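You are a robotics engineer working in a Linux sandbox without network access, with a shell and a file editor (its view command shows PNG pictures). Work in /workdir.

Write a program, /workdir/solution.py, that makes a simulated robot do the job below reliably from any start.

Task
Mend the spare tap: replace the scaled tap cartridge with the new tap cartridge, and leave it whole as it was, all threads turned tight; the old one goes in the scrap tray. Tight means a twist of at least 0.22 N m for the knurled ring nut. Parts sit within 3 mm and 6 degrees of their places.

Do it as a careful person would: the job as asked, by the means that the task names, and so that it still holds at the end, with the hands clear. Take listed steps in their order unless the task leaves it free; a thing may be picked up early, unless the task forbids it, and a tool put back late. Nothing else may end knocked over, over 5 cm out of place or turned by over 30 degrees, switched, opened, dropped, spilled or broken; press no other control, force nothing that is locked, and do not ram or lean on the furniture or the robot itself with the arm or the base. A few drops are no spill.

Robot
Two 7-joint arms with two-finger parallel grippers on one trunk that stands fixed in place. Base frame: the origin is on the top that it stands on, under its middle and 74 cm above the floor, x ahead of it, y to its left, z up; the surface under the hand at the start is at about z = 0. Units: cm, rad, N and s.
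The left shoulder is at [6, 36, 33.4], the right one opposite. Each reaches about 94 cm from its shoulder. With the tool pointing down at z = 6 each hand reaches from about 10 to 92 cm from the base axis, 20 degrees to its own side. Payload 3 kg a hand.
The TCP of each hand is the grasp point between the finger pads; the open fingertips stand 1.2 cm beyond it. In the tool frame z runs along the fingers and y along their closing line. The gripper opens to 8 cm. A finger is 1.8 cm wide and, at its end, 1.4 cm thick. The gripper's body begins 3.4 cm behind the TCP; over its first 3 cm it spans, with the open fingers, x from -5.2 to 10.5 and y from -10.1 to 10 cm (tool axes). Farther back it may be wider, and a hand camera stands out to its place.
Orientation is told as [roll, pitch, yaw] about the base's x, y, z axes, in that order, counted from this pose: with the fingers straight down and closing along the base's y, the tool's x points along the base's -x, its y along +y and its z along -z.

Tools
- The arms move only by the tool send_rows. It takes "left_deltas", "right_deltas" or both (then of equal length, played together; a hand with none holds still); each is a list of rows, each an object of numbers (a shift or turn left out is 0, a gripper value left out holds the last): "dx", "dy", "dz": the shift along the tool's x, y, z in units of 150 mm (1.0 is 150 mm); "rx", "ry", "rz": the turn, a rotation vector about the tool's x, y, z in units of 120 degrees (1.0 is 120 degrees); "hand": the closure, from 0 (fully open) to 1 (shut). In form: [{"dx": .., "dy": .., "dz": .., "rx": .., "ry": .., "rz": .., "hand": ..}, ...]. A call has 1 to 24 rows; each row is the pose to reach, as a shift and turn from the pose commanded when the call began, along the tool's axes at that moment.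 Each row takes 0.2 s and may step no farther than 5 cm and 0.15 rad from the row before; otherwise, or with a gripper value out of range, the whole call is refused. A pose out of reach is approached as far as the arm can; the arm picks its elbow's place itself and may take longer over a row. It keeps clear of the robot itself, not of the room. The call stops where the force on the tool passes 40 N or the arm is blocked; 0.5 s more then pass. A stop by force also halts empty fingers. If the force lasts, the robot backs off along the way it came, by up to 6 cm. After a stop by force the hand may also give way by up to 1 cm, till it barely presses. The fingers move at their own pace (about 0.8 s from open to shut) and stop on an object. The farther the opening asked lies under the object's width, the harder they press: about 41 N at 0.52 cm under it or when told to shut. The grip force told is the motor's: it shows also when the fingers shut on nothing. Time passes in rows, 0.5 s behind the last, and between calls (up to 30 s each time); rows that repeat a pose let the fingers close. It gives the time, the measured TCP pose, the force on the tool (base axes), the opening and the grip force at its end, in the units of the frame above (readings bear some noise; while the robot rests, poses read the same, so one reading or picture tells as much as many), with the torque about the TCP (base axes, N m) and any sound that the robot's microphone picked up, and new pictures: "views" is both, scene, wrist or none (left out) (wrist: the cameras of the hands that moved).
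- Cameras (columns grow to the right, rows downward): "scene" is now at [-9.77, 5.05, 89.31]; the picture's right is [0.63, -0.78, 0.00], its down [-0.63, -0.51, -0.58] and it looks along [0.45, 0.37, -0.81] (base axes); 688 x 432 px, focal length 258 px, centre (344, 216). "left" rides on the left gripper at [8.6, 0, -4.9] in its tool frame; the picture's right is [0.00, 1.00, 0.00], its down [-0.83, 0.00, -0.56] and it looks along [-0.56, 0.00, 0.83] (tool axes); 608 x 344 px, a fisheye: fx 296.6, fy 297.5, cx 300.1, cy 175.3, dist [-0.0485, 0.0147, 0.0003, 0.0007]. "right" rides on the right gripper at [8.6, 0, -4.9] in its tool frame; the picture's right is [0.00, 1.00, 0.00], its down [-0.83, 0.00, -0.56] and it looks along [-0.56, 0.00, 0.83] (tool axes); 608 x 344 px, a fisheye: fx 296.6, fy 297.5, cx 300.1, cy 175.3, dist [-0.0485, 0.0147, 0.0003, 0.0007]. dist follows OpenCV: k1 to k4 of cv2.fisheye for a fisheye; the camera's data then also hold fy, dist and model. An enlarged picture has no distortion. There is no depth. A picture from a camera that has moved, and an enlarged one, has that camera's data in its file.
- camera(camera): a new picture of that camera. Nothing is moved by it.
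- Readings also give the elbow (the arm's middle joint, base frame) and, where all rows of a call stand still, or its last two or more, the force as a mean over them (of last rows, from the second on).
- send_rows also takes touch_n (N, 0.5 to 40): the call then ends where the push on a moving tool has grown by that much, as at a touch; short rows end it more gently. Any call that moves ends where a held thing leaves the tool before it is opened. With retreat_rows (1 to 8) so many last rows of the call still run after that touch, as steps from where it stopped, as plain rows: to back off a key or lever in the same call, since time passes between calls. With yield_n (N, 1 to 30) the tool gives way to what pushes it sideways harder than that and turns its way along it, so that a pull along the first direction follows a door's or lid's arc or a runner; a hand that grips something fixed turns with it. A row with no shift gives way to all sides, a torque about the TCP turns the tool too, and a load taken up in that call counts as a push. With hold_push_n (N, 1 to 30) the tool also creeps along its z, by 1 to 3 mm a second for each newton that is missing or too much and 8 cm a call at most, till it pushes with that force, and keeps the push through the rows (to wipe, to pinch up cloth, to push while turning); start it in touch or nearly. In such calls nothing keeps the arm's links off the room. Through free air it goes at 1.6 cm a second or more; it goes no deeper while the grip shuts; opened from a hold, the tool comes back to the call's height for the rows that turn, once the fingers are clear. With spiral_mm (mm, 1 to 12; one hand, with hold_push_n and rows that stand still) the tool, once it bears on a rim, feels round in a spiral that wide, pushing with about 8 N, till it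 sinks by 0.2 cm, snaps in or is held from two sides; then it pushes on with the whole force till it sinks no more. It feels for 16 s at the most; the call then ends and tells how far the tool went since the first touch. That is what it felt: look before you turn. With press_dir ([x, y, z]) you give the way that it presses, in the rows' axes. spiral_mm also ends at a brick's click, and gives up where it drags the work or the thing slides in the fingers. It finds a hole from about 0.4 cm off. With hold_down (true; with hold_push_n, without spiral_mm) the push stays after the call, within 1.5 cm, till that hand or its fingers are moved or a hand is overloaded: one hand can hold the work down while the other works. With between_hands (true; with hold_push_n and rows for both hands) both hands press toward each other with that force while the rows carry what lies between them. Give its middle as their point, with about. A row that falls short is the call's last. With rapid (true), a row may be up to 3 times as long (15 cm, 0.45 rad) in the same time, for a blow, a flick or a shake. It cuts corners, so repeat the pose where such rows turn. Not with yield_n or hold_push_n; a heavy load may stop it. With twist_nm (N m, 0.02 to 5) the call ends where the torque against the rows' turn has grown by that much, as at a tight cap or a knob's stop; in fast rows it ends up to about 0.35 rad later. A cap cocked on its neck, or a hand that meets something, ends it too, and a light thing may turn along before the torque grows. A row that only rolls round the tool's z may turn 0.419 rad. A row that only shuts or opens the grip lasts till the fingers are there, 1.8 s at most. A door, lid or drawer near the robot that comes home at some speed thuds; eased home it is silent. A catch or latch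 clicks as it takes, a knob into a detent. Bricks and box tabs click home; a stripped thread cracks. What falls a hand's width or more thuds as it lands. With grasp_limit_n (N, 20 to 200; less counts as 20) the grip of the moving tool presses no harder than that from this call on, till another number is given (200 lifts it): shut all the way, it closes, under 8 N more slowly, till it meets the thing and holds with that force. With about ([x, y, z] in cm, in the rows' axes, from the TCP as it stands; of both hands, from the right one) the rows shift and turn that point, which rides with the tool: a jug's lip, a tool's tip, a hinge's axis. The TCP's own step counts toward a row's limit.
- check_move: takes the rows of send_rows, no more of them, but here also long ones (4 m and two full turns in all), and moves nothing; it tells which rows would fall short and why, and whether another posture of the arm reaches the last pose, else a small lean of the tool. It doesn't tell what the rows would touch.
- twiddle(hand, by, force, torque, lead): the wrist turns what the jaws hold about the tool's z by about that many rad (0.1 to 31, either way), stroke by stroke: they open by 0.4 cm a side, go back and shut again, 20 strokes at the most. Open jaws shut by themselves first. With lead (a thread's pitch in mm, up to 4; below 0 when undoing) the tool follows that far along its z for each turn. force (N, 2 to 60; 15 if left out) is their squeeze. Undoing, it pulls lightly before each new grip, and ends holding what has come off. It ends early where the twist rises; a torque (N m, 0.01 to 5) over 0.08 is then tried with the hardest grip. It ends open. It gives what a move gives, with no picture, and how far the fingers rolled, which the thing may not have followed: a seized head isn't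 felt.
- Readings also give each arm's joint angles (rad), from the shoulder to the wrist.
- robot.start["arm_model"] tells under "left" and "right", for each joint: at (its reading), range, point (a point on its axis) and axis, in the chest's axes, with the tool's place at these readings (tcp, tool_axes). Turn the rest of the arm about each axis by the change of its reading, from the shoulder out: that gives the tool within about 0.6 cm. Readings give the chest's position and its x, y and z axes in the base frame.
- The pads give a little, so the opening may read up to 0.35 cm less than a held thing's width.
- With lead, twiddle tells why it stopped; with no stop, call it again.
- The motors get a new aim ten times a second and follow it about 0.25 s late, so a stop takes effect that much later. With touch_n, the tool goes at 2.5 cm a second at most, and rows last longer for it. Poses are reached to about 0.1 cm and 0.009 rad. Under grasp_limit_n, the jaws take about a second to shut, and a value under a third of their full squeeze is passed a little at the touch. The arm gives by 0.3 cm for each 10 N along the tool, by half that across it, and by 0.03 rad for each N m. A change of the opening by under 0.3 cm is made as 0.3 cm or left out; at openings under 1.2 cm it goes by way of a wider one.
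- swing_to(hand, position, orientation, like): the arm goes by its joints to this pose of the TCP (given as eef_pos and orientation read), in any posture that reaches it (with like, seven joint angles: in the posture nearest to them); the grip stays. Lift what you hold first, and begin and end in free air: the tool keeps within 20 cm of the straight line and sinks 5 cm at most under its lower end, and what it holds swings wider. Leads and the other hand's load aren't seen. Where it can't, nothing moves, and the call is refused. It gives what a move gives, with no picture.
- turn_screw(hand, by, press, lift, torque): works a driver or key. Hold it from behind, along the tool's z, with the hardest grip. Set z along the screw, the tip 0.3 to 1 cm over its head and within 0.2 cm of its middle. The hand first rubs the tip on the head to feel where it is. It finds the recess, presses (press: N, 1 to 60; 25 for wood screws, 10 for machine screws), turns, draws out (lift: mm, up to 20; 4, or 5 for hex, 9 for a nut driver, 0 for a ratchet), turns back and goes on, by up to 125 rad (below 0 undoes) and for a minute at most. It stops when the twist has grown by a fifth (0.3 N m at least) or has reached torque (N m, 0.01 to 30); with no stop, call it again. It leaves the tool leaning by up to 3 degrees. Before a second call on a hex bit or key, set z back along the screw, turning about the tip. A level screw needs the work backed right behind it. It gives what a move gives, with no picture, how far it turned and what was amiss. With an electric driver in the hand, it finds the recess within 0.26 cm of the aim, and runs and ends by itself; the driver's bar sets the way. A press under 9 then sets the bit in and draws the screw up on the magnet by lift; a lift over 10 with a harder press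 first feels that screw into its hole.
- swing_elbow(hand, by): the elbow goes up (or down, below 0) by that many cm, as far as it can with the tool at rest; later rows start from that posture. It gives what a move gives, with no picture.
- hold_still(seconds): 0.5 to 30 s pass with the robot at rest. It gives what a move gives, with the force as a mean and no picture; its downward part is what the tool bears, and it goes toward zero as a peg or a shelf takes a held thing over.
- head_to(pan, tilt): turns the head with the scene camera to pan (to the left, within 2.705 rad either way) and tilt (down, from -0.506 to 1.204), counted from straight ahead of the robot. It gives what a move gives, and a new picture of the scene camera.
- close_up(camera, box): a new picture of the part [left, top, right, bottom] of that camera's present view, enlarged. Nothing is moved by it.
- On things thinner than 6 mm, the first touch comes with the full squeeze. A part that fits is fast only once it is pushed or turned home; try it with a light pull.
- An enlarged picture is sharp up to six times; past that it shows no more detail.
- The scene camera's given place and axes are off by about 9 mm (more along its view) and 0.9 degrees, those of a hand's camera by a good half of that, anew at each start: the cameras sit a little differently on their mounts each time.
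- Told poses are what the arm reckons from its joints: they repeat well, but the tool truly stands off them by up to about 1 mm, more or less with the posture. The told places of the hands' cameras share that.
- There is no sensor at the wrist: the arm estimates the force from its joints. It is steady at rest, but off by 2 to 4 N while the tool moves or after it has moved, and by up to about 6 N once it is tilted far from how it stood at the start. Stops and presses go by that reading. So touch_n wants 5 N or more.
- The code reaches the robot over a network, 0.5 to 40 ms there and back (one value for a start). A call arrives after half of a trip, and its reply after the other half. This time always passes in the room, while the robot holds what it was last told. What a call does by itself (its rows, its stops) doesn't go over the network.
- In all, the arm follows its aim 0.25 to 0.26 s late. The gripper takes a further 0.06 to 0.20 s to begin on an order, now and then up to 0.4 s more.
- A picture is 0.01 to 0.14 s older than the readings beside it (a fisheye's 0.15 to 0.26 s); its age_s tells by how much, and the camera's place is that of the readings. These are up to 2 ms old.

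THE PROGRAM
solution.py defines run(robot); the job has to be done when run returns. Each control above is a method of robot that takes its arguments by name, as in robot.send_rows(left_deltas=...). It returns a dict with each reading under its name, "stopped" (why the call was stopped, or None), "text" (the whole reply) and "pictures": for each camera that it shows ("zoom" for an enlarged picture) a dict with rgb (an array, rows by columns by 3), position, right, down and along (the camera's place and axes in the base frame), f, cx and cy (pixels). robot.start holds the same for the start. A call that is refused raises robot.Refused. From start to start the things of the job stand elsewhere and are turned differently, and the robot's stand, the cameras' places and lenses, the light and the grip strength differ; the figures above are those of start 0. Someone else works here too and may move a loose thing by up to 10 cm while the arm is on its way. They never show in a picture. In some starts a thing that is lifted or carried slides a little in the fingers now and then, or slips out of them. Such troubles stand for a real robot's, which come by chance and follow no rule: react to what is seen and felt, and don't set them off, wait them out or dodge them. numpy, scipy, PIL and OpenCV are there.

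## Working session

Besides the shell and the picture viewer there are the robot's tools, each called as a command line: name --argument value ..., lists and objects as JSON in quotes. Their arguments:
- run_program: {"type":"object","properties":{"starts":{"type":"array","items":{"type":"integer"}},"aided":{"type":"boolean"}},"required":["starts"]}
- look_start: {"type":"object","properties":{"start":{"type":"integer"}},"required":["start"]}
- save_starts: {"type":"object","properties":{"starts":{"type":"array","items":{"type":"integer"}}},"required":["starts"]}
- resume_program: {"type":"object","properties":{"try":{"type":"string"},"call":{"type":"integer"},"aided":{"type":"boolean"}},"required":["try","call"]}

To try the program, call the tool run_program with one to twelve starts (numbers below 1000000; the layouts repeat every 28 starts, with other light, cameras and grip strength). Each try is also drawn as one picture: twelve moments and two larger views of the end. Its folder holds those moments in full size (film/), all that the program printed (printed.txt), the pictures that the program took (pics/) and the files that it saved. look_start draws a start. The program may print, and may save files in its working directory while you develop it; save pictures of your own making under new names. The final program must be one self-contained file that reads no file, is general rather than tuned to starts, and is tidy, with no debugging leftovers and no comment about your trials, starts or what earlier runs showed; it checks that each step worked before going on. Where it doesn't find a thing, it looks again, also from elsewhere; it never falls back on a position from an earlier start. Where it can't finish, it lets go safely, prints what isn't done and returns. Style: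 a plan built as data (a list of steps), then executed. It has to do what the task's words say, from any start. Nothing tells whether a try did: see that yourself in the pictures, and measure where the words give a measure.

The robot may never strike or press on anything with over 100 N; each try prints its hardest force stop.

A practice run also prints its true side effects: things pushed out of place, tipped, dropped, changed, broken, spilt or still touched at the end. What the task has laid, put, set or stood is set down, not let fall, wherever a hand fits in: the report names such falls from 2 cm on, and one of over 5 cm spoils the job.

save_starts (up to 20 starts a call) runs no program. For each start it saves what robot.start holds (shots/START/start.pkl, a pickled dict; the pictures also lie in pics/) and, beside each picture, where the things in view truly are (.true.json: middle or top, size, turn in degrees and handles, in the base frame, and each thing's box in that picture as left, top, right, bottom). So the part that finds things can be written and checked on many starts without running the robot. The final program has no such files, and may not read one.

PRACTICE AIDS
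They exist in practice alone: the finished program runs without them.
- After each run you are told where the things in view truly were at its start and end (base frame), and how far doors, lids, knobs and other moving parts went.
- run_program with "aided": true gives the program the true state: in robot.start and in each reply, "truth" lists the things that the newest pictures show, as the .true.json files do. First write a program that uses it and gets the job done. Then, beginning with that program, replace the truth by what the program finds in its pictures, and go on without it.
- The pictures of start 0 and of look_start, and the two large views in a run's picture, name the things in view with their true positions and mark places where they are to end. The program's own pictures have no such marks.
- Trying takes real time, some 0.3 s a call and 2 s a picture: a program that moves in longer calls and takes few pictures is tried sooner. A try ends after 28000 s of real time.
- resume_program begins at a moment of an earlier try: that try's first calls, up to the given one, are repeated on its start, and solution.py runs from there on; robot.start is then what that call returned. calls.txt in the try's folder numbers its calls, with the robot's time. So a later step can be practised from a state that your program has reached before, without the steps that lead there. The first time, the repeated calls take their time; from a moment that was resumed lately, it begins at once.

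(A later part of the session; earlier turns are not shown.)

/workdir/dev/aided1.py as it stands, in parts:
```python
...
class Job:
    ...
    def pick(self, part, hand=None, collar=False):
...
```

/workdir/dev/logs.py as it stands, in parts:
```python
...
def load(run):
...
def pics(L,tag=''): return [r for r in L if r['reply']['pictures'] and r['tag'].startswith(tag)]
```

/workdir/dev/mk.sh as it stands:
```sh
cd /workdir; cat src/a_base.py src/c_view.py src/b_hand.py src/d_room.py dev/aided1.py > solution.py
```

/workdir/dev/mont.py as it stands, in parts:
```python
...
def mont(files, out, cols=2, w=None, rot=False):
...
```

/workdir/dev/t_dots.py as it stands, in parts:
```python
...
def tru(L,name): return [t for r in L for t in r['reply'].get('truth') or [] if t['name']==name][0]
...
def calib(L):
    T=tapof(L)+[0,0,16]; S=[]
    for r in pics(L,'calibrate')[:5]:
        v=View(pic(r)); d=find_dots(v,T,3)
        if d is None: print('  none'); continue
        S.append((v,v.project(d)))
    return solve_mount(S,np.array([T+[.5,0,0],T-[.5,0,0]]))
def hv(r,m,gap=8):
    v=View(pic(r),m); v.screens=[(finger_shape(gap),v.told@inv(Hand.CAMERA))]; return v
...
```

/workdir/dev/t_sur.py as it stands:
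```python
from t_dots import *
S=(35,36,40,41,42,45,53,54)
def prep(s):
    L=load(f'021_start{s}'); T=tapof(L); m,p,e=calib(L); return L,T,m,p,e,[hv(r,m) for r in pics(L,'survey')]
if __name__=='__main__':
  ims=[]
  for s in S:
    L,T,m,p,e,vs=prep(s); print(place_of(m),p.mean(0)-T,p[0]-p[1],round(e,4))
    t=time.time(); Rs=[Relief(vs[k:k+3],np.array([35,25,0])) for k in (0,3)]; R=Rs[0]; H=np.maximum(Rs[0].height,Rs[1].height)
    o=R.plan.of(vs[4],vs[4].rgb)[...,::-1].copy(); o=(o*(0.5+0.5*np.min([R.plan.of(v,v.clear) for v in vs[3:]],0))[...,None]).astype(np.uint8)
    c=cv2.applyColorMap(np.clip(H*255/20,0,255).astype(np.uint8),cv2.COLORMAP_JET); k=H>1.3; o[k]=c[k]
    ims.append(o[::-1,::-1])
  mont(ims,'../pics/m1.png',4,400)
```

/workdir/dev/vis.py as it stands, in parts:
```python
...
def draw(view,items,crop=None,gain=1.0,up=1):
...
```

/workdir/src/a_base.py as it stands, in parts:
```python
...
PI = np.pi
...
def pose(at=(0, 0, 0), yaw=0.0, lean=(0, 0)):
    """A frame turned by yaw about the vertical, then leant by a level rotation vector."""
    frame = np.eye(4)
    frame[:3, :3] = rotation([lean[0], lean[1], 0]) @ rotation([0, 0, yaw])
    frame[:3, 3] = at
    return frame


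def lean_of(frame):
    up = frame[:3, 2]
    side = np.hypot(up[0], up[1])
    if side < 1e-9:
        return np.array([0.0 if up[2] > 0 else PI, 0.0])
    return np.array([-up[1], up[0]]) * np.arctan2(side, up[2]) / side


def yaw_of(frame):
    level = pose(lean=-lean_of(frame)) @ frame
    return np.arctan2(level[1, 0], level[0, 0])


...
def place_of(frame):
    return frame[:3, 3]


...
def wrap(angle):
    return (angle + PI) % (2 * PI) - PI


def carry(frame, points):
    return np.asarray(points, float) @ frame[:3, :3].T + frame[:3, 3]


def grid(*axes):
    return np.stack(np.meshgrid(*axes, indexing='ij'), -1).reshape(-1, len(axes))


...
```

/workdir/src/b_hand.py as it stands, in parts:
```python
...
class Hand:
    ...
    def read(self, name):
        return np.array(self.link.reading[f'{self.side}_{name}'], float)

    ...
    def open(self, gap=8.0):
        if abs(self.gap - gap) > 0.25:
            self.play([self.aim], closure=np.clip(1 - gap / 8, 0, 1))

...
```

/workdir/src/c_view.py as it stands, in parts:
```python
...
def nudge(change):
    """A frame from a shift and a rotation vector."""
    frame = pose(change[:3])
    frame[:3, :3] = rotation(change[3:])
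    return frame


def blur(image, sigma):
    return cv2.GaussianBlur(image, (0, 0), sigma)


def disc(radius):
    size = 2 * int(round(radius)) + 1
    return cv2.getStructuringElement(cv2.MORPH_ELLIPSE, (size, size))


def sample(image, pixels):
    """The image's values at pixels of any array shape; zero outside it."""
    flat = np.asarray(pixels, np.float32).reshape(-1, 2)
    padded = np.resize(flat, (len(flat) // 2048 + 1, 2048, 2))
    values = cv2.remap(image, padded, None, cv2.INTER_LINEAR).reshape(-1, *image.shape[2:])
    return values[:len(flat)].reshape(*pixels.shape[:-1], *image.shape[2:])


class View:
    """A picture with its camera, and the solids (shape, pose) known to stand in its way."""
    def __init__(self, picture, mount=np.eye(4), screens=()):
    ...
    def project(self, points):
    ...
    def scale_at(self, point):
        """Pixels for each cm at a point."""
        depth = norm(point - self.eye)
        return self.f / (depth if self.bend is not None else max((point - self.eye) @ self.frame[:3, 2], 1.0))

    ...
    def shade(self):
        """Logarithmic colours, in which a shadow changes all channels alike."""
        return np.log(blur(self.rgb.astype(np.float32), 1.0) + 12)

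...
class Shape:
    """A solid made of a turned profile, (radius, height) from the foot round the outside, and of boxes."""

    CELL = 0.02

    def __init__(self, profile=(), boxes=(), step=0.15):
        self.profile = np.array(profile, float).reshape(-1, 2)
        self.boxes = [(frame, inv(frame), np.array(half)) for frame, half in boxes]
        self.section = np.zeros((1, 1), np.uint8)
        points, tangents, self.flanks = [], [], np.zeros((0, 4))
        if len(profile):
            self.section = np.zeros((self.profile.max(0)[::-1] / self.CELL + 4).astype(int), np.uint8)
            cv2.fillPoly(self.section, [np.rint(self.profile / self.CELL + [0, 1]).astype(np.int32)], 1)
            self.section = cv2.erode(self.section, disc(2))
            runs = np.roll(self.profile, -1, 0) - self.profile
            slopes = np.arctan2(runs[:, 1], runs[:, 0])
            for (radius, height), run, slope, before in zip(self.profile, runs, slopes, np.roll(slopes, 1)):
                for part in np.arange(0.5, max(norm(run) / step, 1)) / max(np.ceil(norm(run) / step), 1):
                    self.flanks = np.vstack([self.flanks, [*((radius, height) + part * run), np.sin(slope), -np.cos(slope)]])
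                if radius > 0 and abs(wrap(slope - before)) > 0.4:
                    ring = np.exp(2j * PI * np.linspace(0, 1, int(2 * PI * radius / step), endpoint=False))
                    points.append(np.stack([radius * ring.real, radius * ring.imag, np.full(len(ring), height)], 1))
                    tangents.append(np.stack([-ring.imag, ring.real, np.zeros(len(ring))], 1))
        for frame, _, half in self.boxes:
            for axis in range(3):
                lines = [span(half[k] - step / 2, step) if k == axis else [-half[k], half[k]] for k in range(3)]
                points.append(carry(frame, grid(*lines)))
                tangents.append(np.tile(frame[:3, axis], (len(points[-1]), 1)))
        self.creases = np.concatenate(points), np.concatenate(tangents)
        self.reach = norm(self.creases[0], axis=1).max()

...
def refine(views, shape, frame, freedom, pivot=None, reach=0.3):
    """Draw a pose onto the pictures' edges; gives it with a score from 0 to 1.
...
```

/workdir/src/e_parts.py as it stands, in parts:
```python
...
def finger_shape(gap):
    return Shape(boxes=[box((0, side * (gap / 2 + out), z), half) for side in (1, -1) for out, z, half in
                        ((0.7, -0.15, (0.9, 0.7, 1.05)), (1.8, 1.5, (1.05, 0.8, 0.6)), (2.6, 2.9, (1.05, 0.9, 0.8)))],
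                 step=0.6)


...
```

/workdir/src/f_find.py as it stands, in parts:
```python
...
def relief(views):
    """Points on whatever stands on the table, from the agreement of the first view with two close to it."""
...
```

```bash
cd /workdir/dev; cat >> t_dots.py <<'E'
def true_pose(t):
    c = np.array(t.get('centre') or t['top'], float); y = np.radians(t['yaw'])
    if 'cartridge' in t['name']: d = y - PI/2; return pose(c - [0.175*np.cos(d), 0.175*np.sin(d), 4.2], d)
    if 'handle' in t['name']: d = y + PI; return pose(c - [3.33*np.cos(d), 3.33*np.sin(d), 1.7], d)
    if 'top' in t: return pose([c[0], c[1], 0], y)
    return pose([c[0], c[1], c[2] - t['size'][2]/2], y)
E
cat > t_sur3.py <<'E'
from t_sur import *
for s in S:
    L,T,m,p,e,vs=prep(s); c=true_pose(tru(L,'new tap cartridge')); out=[]
    for v in vs[2:]:
        sh=v.shade-np.median(v.shade[v.clear>0],0); t=sh[...,2]-sh[...,0]; P=carry(c,(0,0,2.4)); px=v.project(P)
        d=cv2.dilate(blur(t,1.0)*v.clear,disc(1.5*v.scale_at(P))); far=norm(grid(np.arange(344),np.arange(608))[:,::-1]-px,axis=1).reshape(344,608)>40
        out.append((round(float(sample(d,px[None])[0]),2),round(float(np.percentile(d[far],98)),2)))
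    print(s,out,np.median(v.shade[v.clear>0],0))
for s in (0,1,2,3,5,7,12):
    L=load(f'020_start{s}'); m=calib(L)[0]; out=[]
    for tag,name,fn in (('look knurled','knurled ring nut',lambda sh:sh[...,1]-sh[...,2]),('look new','new tap cartridge',lambda sh:sh[...,2]-sh[...,0]),('look scaled','scaled tap cartridge',lambda sh:sh[...,1]-sh[...,2])):
      for r in [r for r in pics(L,tag) if r['name']=='camera'][:1]:
        v=hv(r,m); c=true_pose([t for t in r['reply']['truth'] if t['name']==name][0]); t=fn(v.shade-np.median(v.shade[v.clear>0],0)); P=carry(c,(0,0,1.8)); px=v.project(P)
        d=cv2.dilate(blur(t,2.0)*v.clear,disc(1.5*v.scale_at(P))); far=norm(grid(np.arange(344),np.arange(608))[:,::-1]-px,axis=1).reshape(344,608)>110
        out.append((name[:3],round(float(sample(d,px[None])[0]),2),round(float(np.percentile(d[far],97)),2)))
    print(s,out)
E
python3 t_sur3.py
```

```text
35 [(0.68, 0.37), (0.64, 0.43), (0.74, 0.43), (0.91, 0.57)] [4.675 4.625 4.479]
36 [(0.87, 0.29), (0.88, 0.4), (0.85, 0.45), (0.79, 0.47)] [4.774 4.709 4.564]
40 [(1.16, 0.41), (1.18, 0.53), (1.14, 0.59), (1.19, 0.63)] [4.653 4.638 4.555]
41 [(0.97, 0.42), (1.05, 0.44), (0.97, 0.43), (1.09, 0.54)] [4.754 4.737 4.669]
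42 [(0.59, 0.39), (0.48, 0.52), (0.6, 0.53), (0.48, 0.68)] [4.876 4.79  4.637]
45 [(0.41, 0.25), (1.08, 0.38), (1.16, 0.43), (1.11, 0.44)] [4.673 4.688 4.641]
53 [(0.91, 0.25), (0.89, 0.38), (0.92, 0.38), (0.84, 0.44)] [4.845 4.783 4.674]
54 [(0.64, 0.35), (0.73, 0.43), (0.6, 0.49), (0.57, 0.6)] [4.804 4.777 4.699]
0 [('knu', 0.83, 0.21), ('new', 1.1, 0.45), ('sca', 0.23, 0.21)]
1 [('knu', 1.65, 0.48), ('new', 1.09, 0.36), ('sca', 0.22, 0.21)]
2 [('knu', 0.77, 0.22), ('new', 1.1, 0.43), ('sca', 0.28, 0.82)]
3 [('knu', 1.39, 0.47), ('new', 0.95, 0.27), ('sca', 0.27, 0.23)]
5 [('knu', 0.84, 0.25), ('new', 1.07, 0.44), ('sca', 0.26, 0.25)]
7 [('knu', 1.23, 0.28), ('sca', 0.26, 0.22)]
12 [('knu', 1.54, 0.36), ('new', 0.88, 0.76), ('sca', 0.29, 0.24)]
```

```bash
cd /workdir/dev; cat > t_fit.py <<'E'
from t_dots import *
SH={'tap handle':HANDLE_SHAPE,'dome cover':DOME_SHAPE,'knurled ring nut':NUT_SHAPE,'new tap cartridge':CARTRIDGE_SHAPE,'scaled tap cartridge':CARTRIDGE_SHAPE}
def cases():
    out=[]
    for s in (0,1,2,3,5,7,12):
        L=load(f'020_start{s}'); m,p,e=calib(L); gap={'left':8,'right':8}; last=None
        for r in L:
            if 'left_eef_pos' in r['reply']: last=r['reply']
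            if r['name']=='close_up' and r['args']['camera']=='right' and r['tag'].split()[0] in('look','inhand','mounted'):
                name=r['tag'].split(' ',1)[1]; t=[t for t in r['reply']['truth'] if t['name']==name]
                if not t or t[0]['tilt']>4: continue
                v=View(pic(r),m); whole=[x for x in L[:r['n']] if x['name']=='camera']
                H=pose(last['right_eef_pos']); H[:3,:3]=Rotation.from_euler('xyz',last['right_orientation']).as_matrix()
                v.screens=[(finger_shape(last['right_finger_gap']),H)]
                out.append(dict(s=s,n=r['n'],kind=r['tag'].split()[0],name=name,view=v,true=true_pose(t[0]),H=H,tilt=t[0]['tilt']))
    return out
if __name__=='__main__':
    C=cases(); rng=np.random.default_rng(0); res={}
    for c in C:
        f0=c['true']@nudge(np.r_[rng.normal(0,0.12,2),0,0,0,0]); keyed=c['name'] not in('dome cover','knurled ring nut')
        fr=(0.4,0.4,0.25,0.05,0.05,0.05*keyed) if c['kind']=='inhand' else (0.4,0.4,0.02,0,0.03*(c['name']=='tap handle'),0.05*keyed)
        f,sc=refine([c['view']],SH[c['name']],f0,fr)
        d=c['H'][:3,:3].T@(place_of(f)-place_of(c['true'])); ln=np.degrees(c['H'][:2,:2].T@lean_of(f))
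        bad=refine([c['view']],SH[c['name']],pose((1.3,0.9,0))@f0,fr)[1]
        res.setdefault((c['name'],c['kind']),[]).append(np.r_[d,ln,np.degrees(wrap(yaw_of(f)-yaw_of(c['true']))),sc,bad])
    np.set_printoptions(precision=2)
    for k,v in sorted(res.items()): v=np.array(v); print(k[0][:7],k[1],len(v),'mean',v.mean(0),'sd',v.std(0)[:6],'min',v[:,6].min().round(2),'badmax',v[:,7].max().round(2))
E
python3 t_fit.py
```

```text
dome co inhand 22 mean [-0.1  -0.01 -0.01 -0.   -0.35  0.    0.43  0.07] sd [0.09 0.07 0.04 0.18 0.3  0.  ] min 0.38 badmax 0.21
dome co look 11 mean [-0.07 -0.01  0.01  0.    0.    0.    0.44  0.07] sd [0.08 0.08 0.   0.   0.   0.  ] min 0.34 badmax 0.09
dome co mounted 11 mean [-0.04  0.01  0.01  0.    0.    0.    0.36  0.06] sd [0.1  0.06 0.   0.   0.   0.  ] min 0.29 badmax 0.07
knurled inhand 20 mean [-0.07  0.01  0.02 -0.04 -0.46  0.    0.38  0.07] sd [0.06 0.08 0.04 0.23 0.9  0.  ] min 0.29 badmax 0.09
knurled look 11 mean [-0.03 -0.01  0.    0.    0.    0.    0.38  0.06] sd [0.07 0.08 0.   0.   0.   0.  ] min 0.33 badmax 0.1
knurled mounted 11 mean [0.04 0.01 0.   0.   0.   0.   0.26 0.07] sd [0.09 0.07 0.   0.   0.   0.  ] min 0.2 badmax 0.09
new tap inhand 11 mean [-0.04  0.04  0.03 -0.16 -0.29  0.08  0.43  0.08] sd [0.07 0.1  0.04 0.39 0.34 0.55] min 0.2 badmax 0.13
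new tap look 7 mean [-0.04  0.1  -0.01  0.    0.    0.2   0.47  0.07] sd [0.07 0.08 0.02 0.   0.   0.34] min 0.43 badmax 0.1
new tap mounted 4 mean [-0.04 -0.02  0.    0.    0.    0.1   0.36  0.07] sd [0.09 0.09 0.01 0.   0.   0.39] min 0.29 badmax 0.09
scaled  inhand 14 mean [ 0.02  0.03  0.01  0.21 -0.29  0.08  0.4   0.05] sd [0.09 0.08 0.05 0.26 0.28 0.27] min 0.35 badmax 0.11
scaled  look 7 mean [0.07 0.01 0.   0.   0.   0.19 0.35 0.05] sd [0.16 0.07 0.   0.   0.   0.32] min 0.13 badmax 0.07
scaled  mounted 7 mean [-0.03  0.03  0.    0.    0.   -0.04  0.28  0.09] sd [0.07 0.04 0.   0.   0.   0.36] min 0.16 badmax 0.13
tap han inhand 22 mean [ 0.09 -0.02  0.04  0.06  0.48 -0.23  0.34  0.06] sd [0.11 0.07 0.06 0.38 0.36 0.42] min 0.07 badmax 0.2
tap han look 16 mean [ 0.02 -0.06  0.   -0.02 -0.28  0.03  0.47  0.24] sd [0.06 0.05 0.   0.06 0.39 0.59] min 0.38 badmax 0.4
tap han mounted 11 mean [ 0.07  0.01  0.   -0.    0.09 -0.51  0.38  0.2 ] sd [0.06 0.06 0.   0.01 0.27 0.49] min 0.3 badmax 0.22
```

```bash
cd /workdir/dev; cat > t_fit2.py <<'E'
from t_fit import *
C=cases(); ims=[]; rng=np.random.default_rng(0); R=[]
for c in C:
    if c['kind']!='inhand' and not(c['name'].startswith('scal')): continue
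    f,sc=refine([c['view']],SH[c['name']],c['true'],(0.4,0.4,0.25,0.05,0.05,0.05*(c['name'] not in('dome cover','knurled ring nut'))))
    R.append((sc,c,f))
R.sort(key=lambda r:r[0]); pick=R[:4]
for n in ('tap handle','dome cover','knurled ring nut','new tap cartridge'): pick.append([r for r in R if r[1]['name']==n][-2])
for sc,c,f in pick: print(round(sc,2),c['s'],c['n'],c['kind'],c['name']); ims.append(draw(c['view'],[(SH[c['name']],f)],crop=440,gain=1.3))
mont(ims,'../pics/m1.png',4)
E
python3 t_fit2.py
```

```text
0.25 3 41 inhand tap handle
0.28 7 111 mounted scaled tap cartridge
0.28 5 41 inhand tap handle
0.3 2 111 mounted scaled tap cartridge
0.46 1 282 inhand tap handle
0.48 5 60 inhand dome cover
0.42 1 194 inhand knurled ring nut
0.48 12 144 inhand new tap cartridge
```

View /workdir/pics/m1.png

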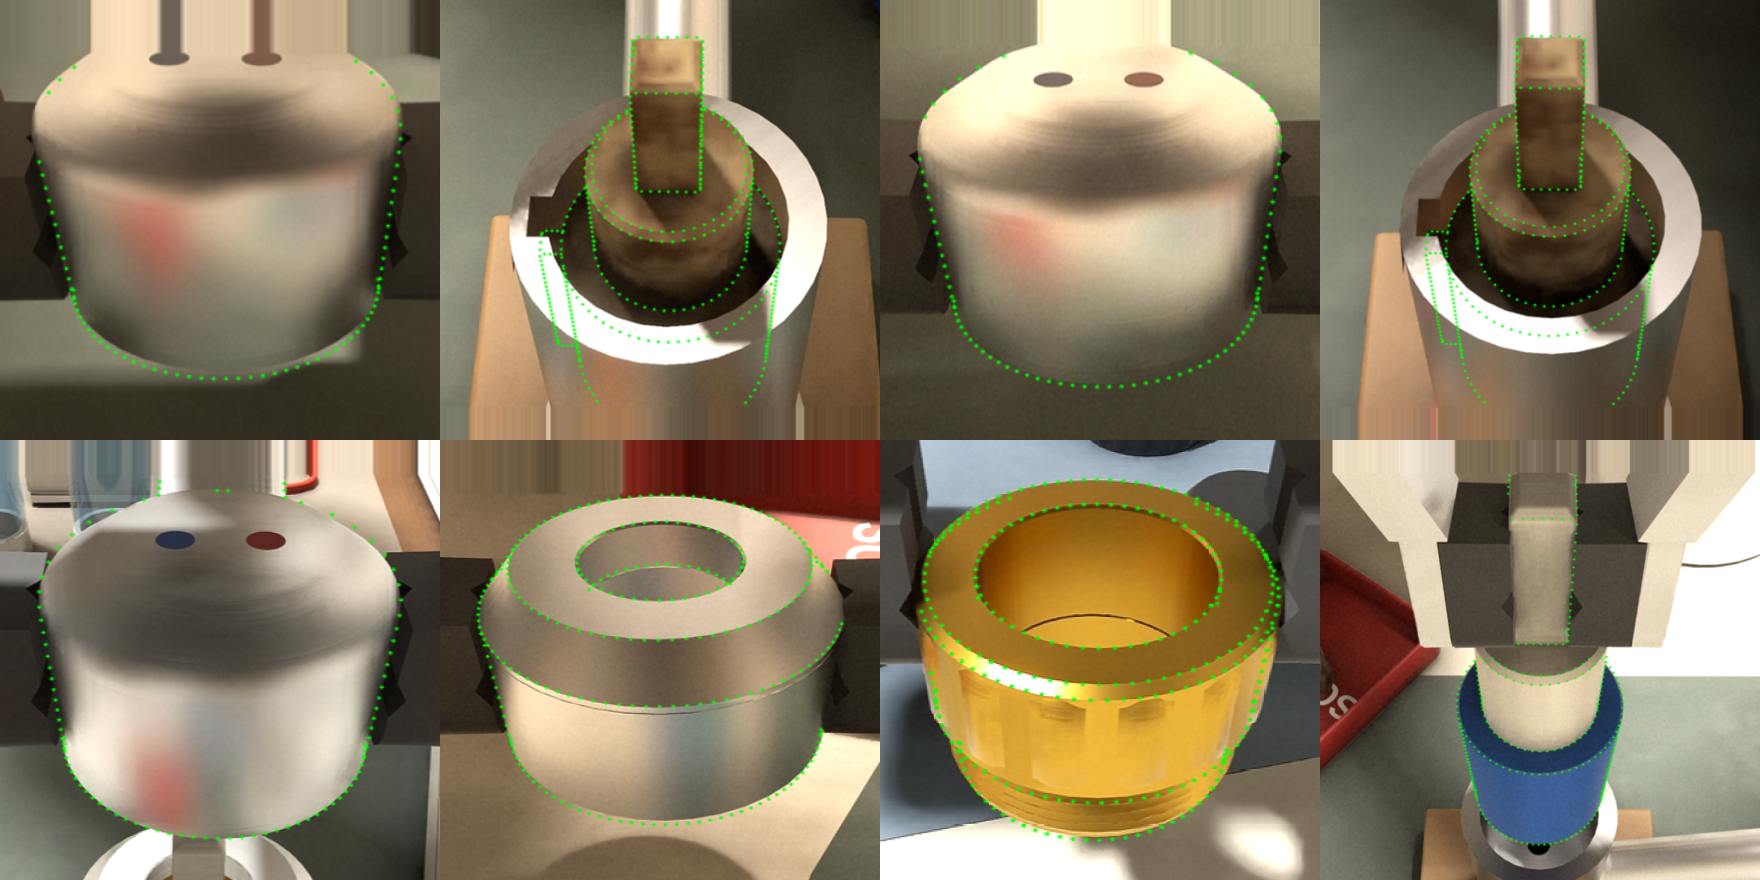

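```bash
cd /workdir && python3 - <<'E'
s=open('src/c_view.py').read()
s=s.replace('''    """A solid made of a turned profile, (radius, height) from the foot round the outside, and of boxes."""''','''    """A solid made of a turned profile, (radius, height) from the foot round the outside, and of boxes.

    rings are further level circles, (centre, radius), that show on it.
    """''')
s=s.replace("def __init__(self, profile=(), boxes=(), step=0.15):","def __init__(self, profile=(), boxes=(), rings=(), step=0.15):")
s=s.replace("points, tangents, self.flanks = [], [], np.zeros((0, 4))","points, tangents, rings, self.flanks = [], [], list(rings), np.zeros((0, 4))")
a=s.index("                    ring = np.exp(2j"); b=s.index("        for frame, _, half in self.boxes:\n            for axis")
s=s[:a]+'''                    rings.append(((0, 0, height), radius))
        for centre, radius in rings:
            ring = np.exp(2j * PI * np.linspace(0, 1, max(int(2 * PI * radius / step), 20), endpoint=False))
            points.append(np.stack([ring.real, ring.imag, np.zeros(len(ring))], 1) * radius + centre)
            tangents.append(np.stack([-ring.imag, ring.real, np.zeros(len(ring))], 1))
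'''+s[b:]
open('src/c_view.py','w').write(s)
E
cd dev; cat > tune.py <<'E'
from t_fit import *
C=cases()
def handle(p):
    cap=[(p['R']*np.cos(a)**p['a'],p['h0']+p['H']*np.sin(a)**p['b']) for a in np.linspace(0,PI/2,24)]
    return Shape([(0,0),(p['R'],0)]+cap,[box((p['lx'],0,p['lz']),(p['ll'],p['lw'],p['lt']),-p['lp'])],[((0,y,p['dz']),p['dr']) for y in(-.5,.5)])
def dome(p): return Shape([(2.1,0),(p['R'],0),(p['R'],p['h1']),(p['r2'],p['h2']),(p['ri'],p['h2']),(p['ri'],p['hi']),(2.1,p['hi'])])
def nut(p): return Shape([(p['ri'],0),(p['rb'],0),(p['rt'],p['h1']),(p['R'],p['h1']),(p['R'],p['h2']),(p['r3'],p['h3']),(p['ri'],p['h3'])])
def cart(p): return Shape([(0,0),(p['R'],0),(p['R'],p['h1']),(p['rc'],p['h1']),(p['rc'],p['h2']),(p['r3'],p['h3']),(0,p['h3'])],[box((0,0,(6+p['top'])/2),(p['s'],p['s'],(p['top']-6)/2)),box((p['kx']-.25,0,(p['k0']+p['k1'])/2),(.25,p['kw'],(p['k1']-p['k0'])/2))])
def body(p): return Shape([(p['ri'],9),(p['R'],9),(p['R'],p['h']),(p['ri'],p['h'])])
J={'h':('tap handle',handle,dict(R=2.1,a=1.1,b=.9,h0=1.9,H=.7,lx=5.0,lz=2.48,ll=3.5,lw=.82,lt=.25,lp=.166,dz=2.6,dr=.21)),
 'd':('dome cover',dome,dict(R=2.35,h1=1.75,r2=1.87,h2=2.23,ri=1.03,hi=1.7)),
 'n':('knurled ring nut',nut,dict(ri=1.26,rb=1.65,rt=1.67,h1=.83,R=1.86,h2=2.19,r3=1.78,h3=2.3)),
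 'c':('new tap cartridge',cart,dict(R=1.72,h1=3.8,rc=1.2,h2=5.9,r3=1.1,h3=6.0,top=8.3,s=.45,kx=2.05,k0=.39,k1=3.75,kw=.21))}
for k in sys.argv[1]:
    name,mk,p=J[k]; cs=[c for c in C if c['name']==name and(c['kind']!='mounted' or k in'hd')]; cs=cs[::2] if len(cs)>26 else cs
    def ev(p,keep=False):
        sh=mk(p); tot=0
        for c in cs:
            keyed=k in'hc'; fr=(0.4,0.4,0.25,0.03,0.03,0.05*keyed) if c['kind']=='inhand' else (0.4,0.4,0.01,0,0.03*(k=='h' and c['kind']=='mounted'),0.05*keyed)
            f0=c.get('f',c['true']); f0=pose([*f0[:2,3],c['true'][2,3] if c['kind']=='inhand' else {'h':13.4,'d':11.2}[k] if c['kind']=='mounted' else 0],yaw_of(f0),lean_of(f0))
            f,sc=refine([c['view']],sh,f0,fr,reach=0.08 if 'f' in c else 0.3); tot+=sc
            if keep: c['f']=f
        return tot/len(cs)
    ev(p,True); best=ev(p); print(k,len(cs),best,flush=True)
    for step in (0.04,0.02):
        for q in p:
            d=step*(3 if q in('lx','ll','a','b','hi') else .3 if q=='lp' else 1)
            for sg in(1,-1):
                n=0
                while n<4:
                    t=dict(p); t[q]+=sg*d; e=ev(t)
                    if e<=best+3e-4: break
                    best,p=e,t; n+=1
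                if n: break
        ev(p,True); best=ev(p); print(k,round(best,3),{a:round(b,3) for a,b in p.items()},flush=True)
E
(OMP_NUM_THREADS=1 python3 tune.py hd > ../tune1.txt 2>&1 &) ; (OMP_NUM_THREADS=1 python3 tune.py nc > ../tune2.txt 2>&1 &) ; sleep 240; cat ../tune?.txt
```

```text
h 25 0.40308376188576167
h 0.428 {'R': 2.1, 'a': 0.74, 'b': 0.9, 'h0': 1.9, 'H': 0.7, 'lx': 5.0, 'lz': 2.6, 'll': 3.38, 'lw': 0.86, 'lt': 0.17, 'lp': 0.178, 'dz': 2.6, 'dr': 0.21}
h 0.435 {'R': 2.1, 'a': 0.68, 'b': 0.9, 'h0': 1.92, 'H': 0.7, 'lx': 4.94, 'lz': 2.6, 'll': 3.38, 'lw': 0.88, 'lt': 0.17, 'lp': 0.154, 'dz': 2.6, 'dr': 0.21}
d 22 0.40998116896055115
d 0.46 {'R': 2.39, 'h1': 1.75, 'r2': 1.91, 'h2': 2.23, 'ri': 1.03, 'hi': 1.7}
d 0.508 {'R': 2.39, 'h1': 1.73, 'r2': 1.89, 'h2': 2.21, 'ri': 1.05, 'hi': 1.64}
n 16 0.40322140748729557
n 0.469 {'ri': 1.26, 'rb': 1.57, 'rt': 1.63, 'h1': 0.83, 'R': 1.86, 'h2': 2.19, 'r3': 1.82, 'h3': 2.38}
n 0.476 {'ri': 1.28, 'rb': 1.57, 'rt': 1.63, 'h1': 0.83, 'R': 1.86, 'h2': 2.19, 'r3': 1.82, 'h3': 2.36}
c 18 0.46501562829341747
c 0.526 {'R': 1.76, 'h1': 3.72, 'rc': 1.2, 'h2': 5.9, 'r3': 1.1, 'h3': 6.0, 'top': 8.26, 's': 0.45, 'kx': 2.05, 'k0': 0.39, 'k1': 3.75, 'kw': 0.25}
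c 0.53 {'R': 1.76, 'h1': 3.72, 'rc': 1.2, 'h2': 5.88, 'r3': 1.1, 'h3': 5.98, 'top': 8.26, 's': 0.45, 'kx': 2.07, 'k0': 0.43, 'k1': 3.75, 'kw': 0.25}
```

```bash
cd /workdir/dev; cat > t_sp.py <<'E'
from t_sur import *
A=[]
for s in S:
    L,T,m,p,e,vs=prep(s); A.append(np.concatenate([relief(vs[k:k+3][::-1]) for k in (0,3)])-T)
A=np.concatenate(A); A=A[(abs(A[:,0])<2.5)&(A[:,2]>4)&(A[:,2]<13)]
for y in range(3,17): k=A[abs(A[:,1]-y)<.5]; print(y,len(k),*( [np.percentile(k[:,2],[10,50,90]).round(1),np.percentile(k[:,0],[5,95]).round(1)] if len(k) else []))
L,T,m,p,e,vs=prep(40); tap=pose(T,PI/2)
SP=Shape(boxes=[box((8.3,0,8.6),(6.2,1.1,1.1),-0.2),box((0,0,1),(4.5,4.5,1))])
r=pics(L,'calibrate'); ims=[draw(View(pic(x),m),[(SP,tap)],gain=1.3) for x in (pics(L,'verify')[0],r[0],r[4])]
v=vs[4]; ims.append(draw(v,[(SP,tap)],crop=608,up=3)); v=vs[0]; ims.append(draw(v,[(SP,tap)],crop=608,up=3))
v=View(pickle.load(open('../shots/12/start.pkl','rb'))['pictures']['scene']); ims.append(cv2.rotate(draw(v,[(SP,tap)],crop=608,up=6),cv2.ROTATE_180))
mont(ims,'../pics/m1.png',3,500)
E
python3 t_sp.py
```

```text
3 19 [7.2 9.2 9.3] [-2.4 -1. ]
4 105 [6.4 6.8 7.2] [-2.1 -0.4]
5 219 [6.  6.8 7.7] [-1.9  0.6]
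6 301 [6.  6.8 8.4] [-2.1  0.5]
7 406 [6.4 7.2 8.4] [-2.1  0.5]
8 522 [6.8 7.2 8. ] [-2.   0.3]
9 509 [6.8 7.6 8. ] [-2.   0.2]
10 476 [7.2 8.  8.4] [-2.   0.1]
11 500 [7.6 8.  8.4] [-2.   0.1]
12 555 [7.6 8.4 8.8] [-2.   0.5]
13 493 [8.  8.4 8.8] [-1.9  1.3]
14 434 [8.  8.4 8.8] [-1.7  1.3]
15 211 [8.  8.4 8.8] [-1.4  1. ]
16 7 [7.6 8.  8.2] [-0.4  0.6]
```

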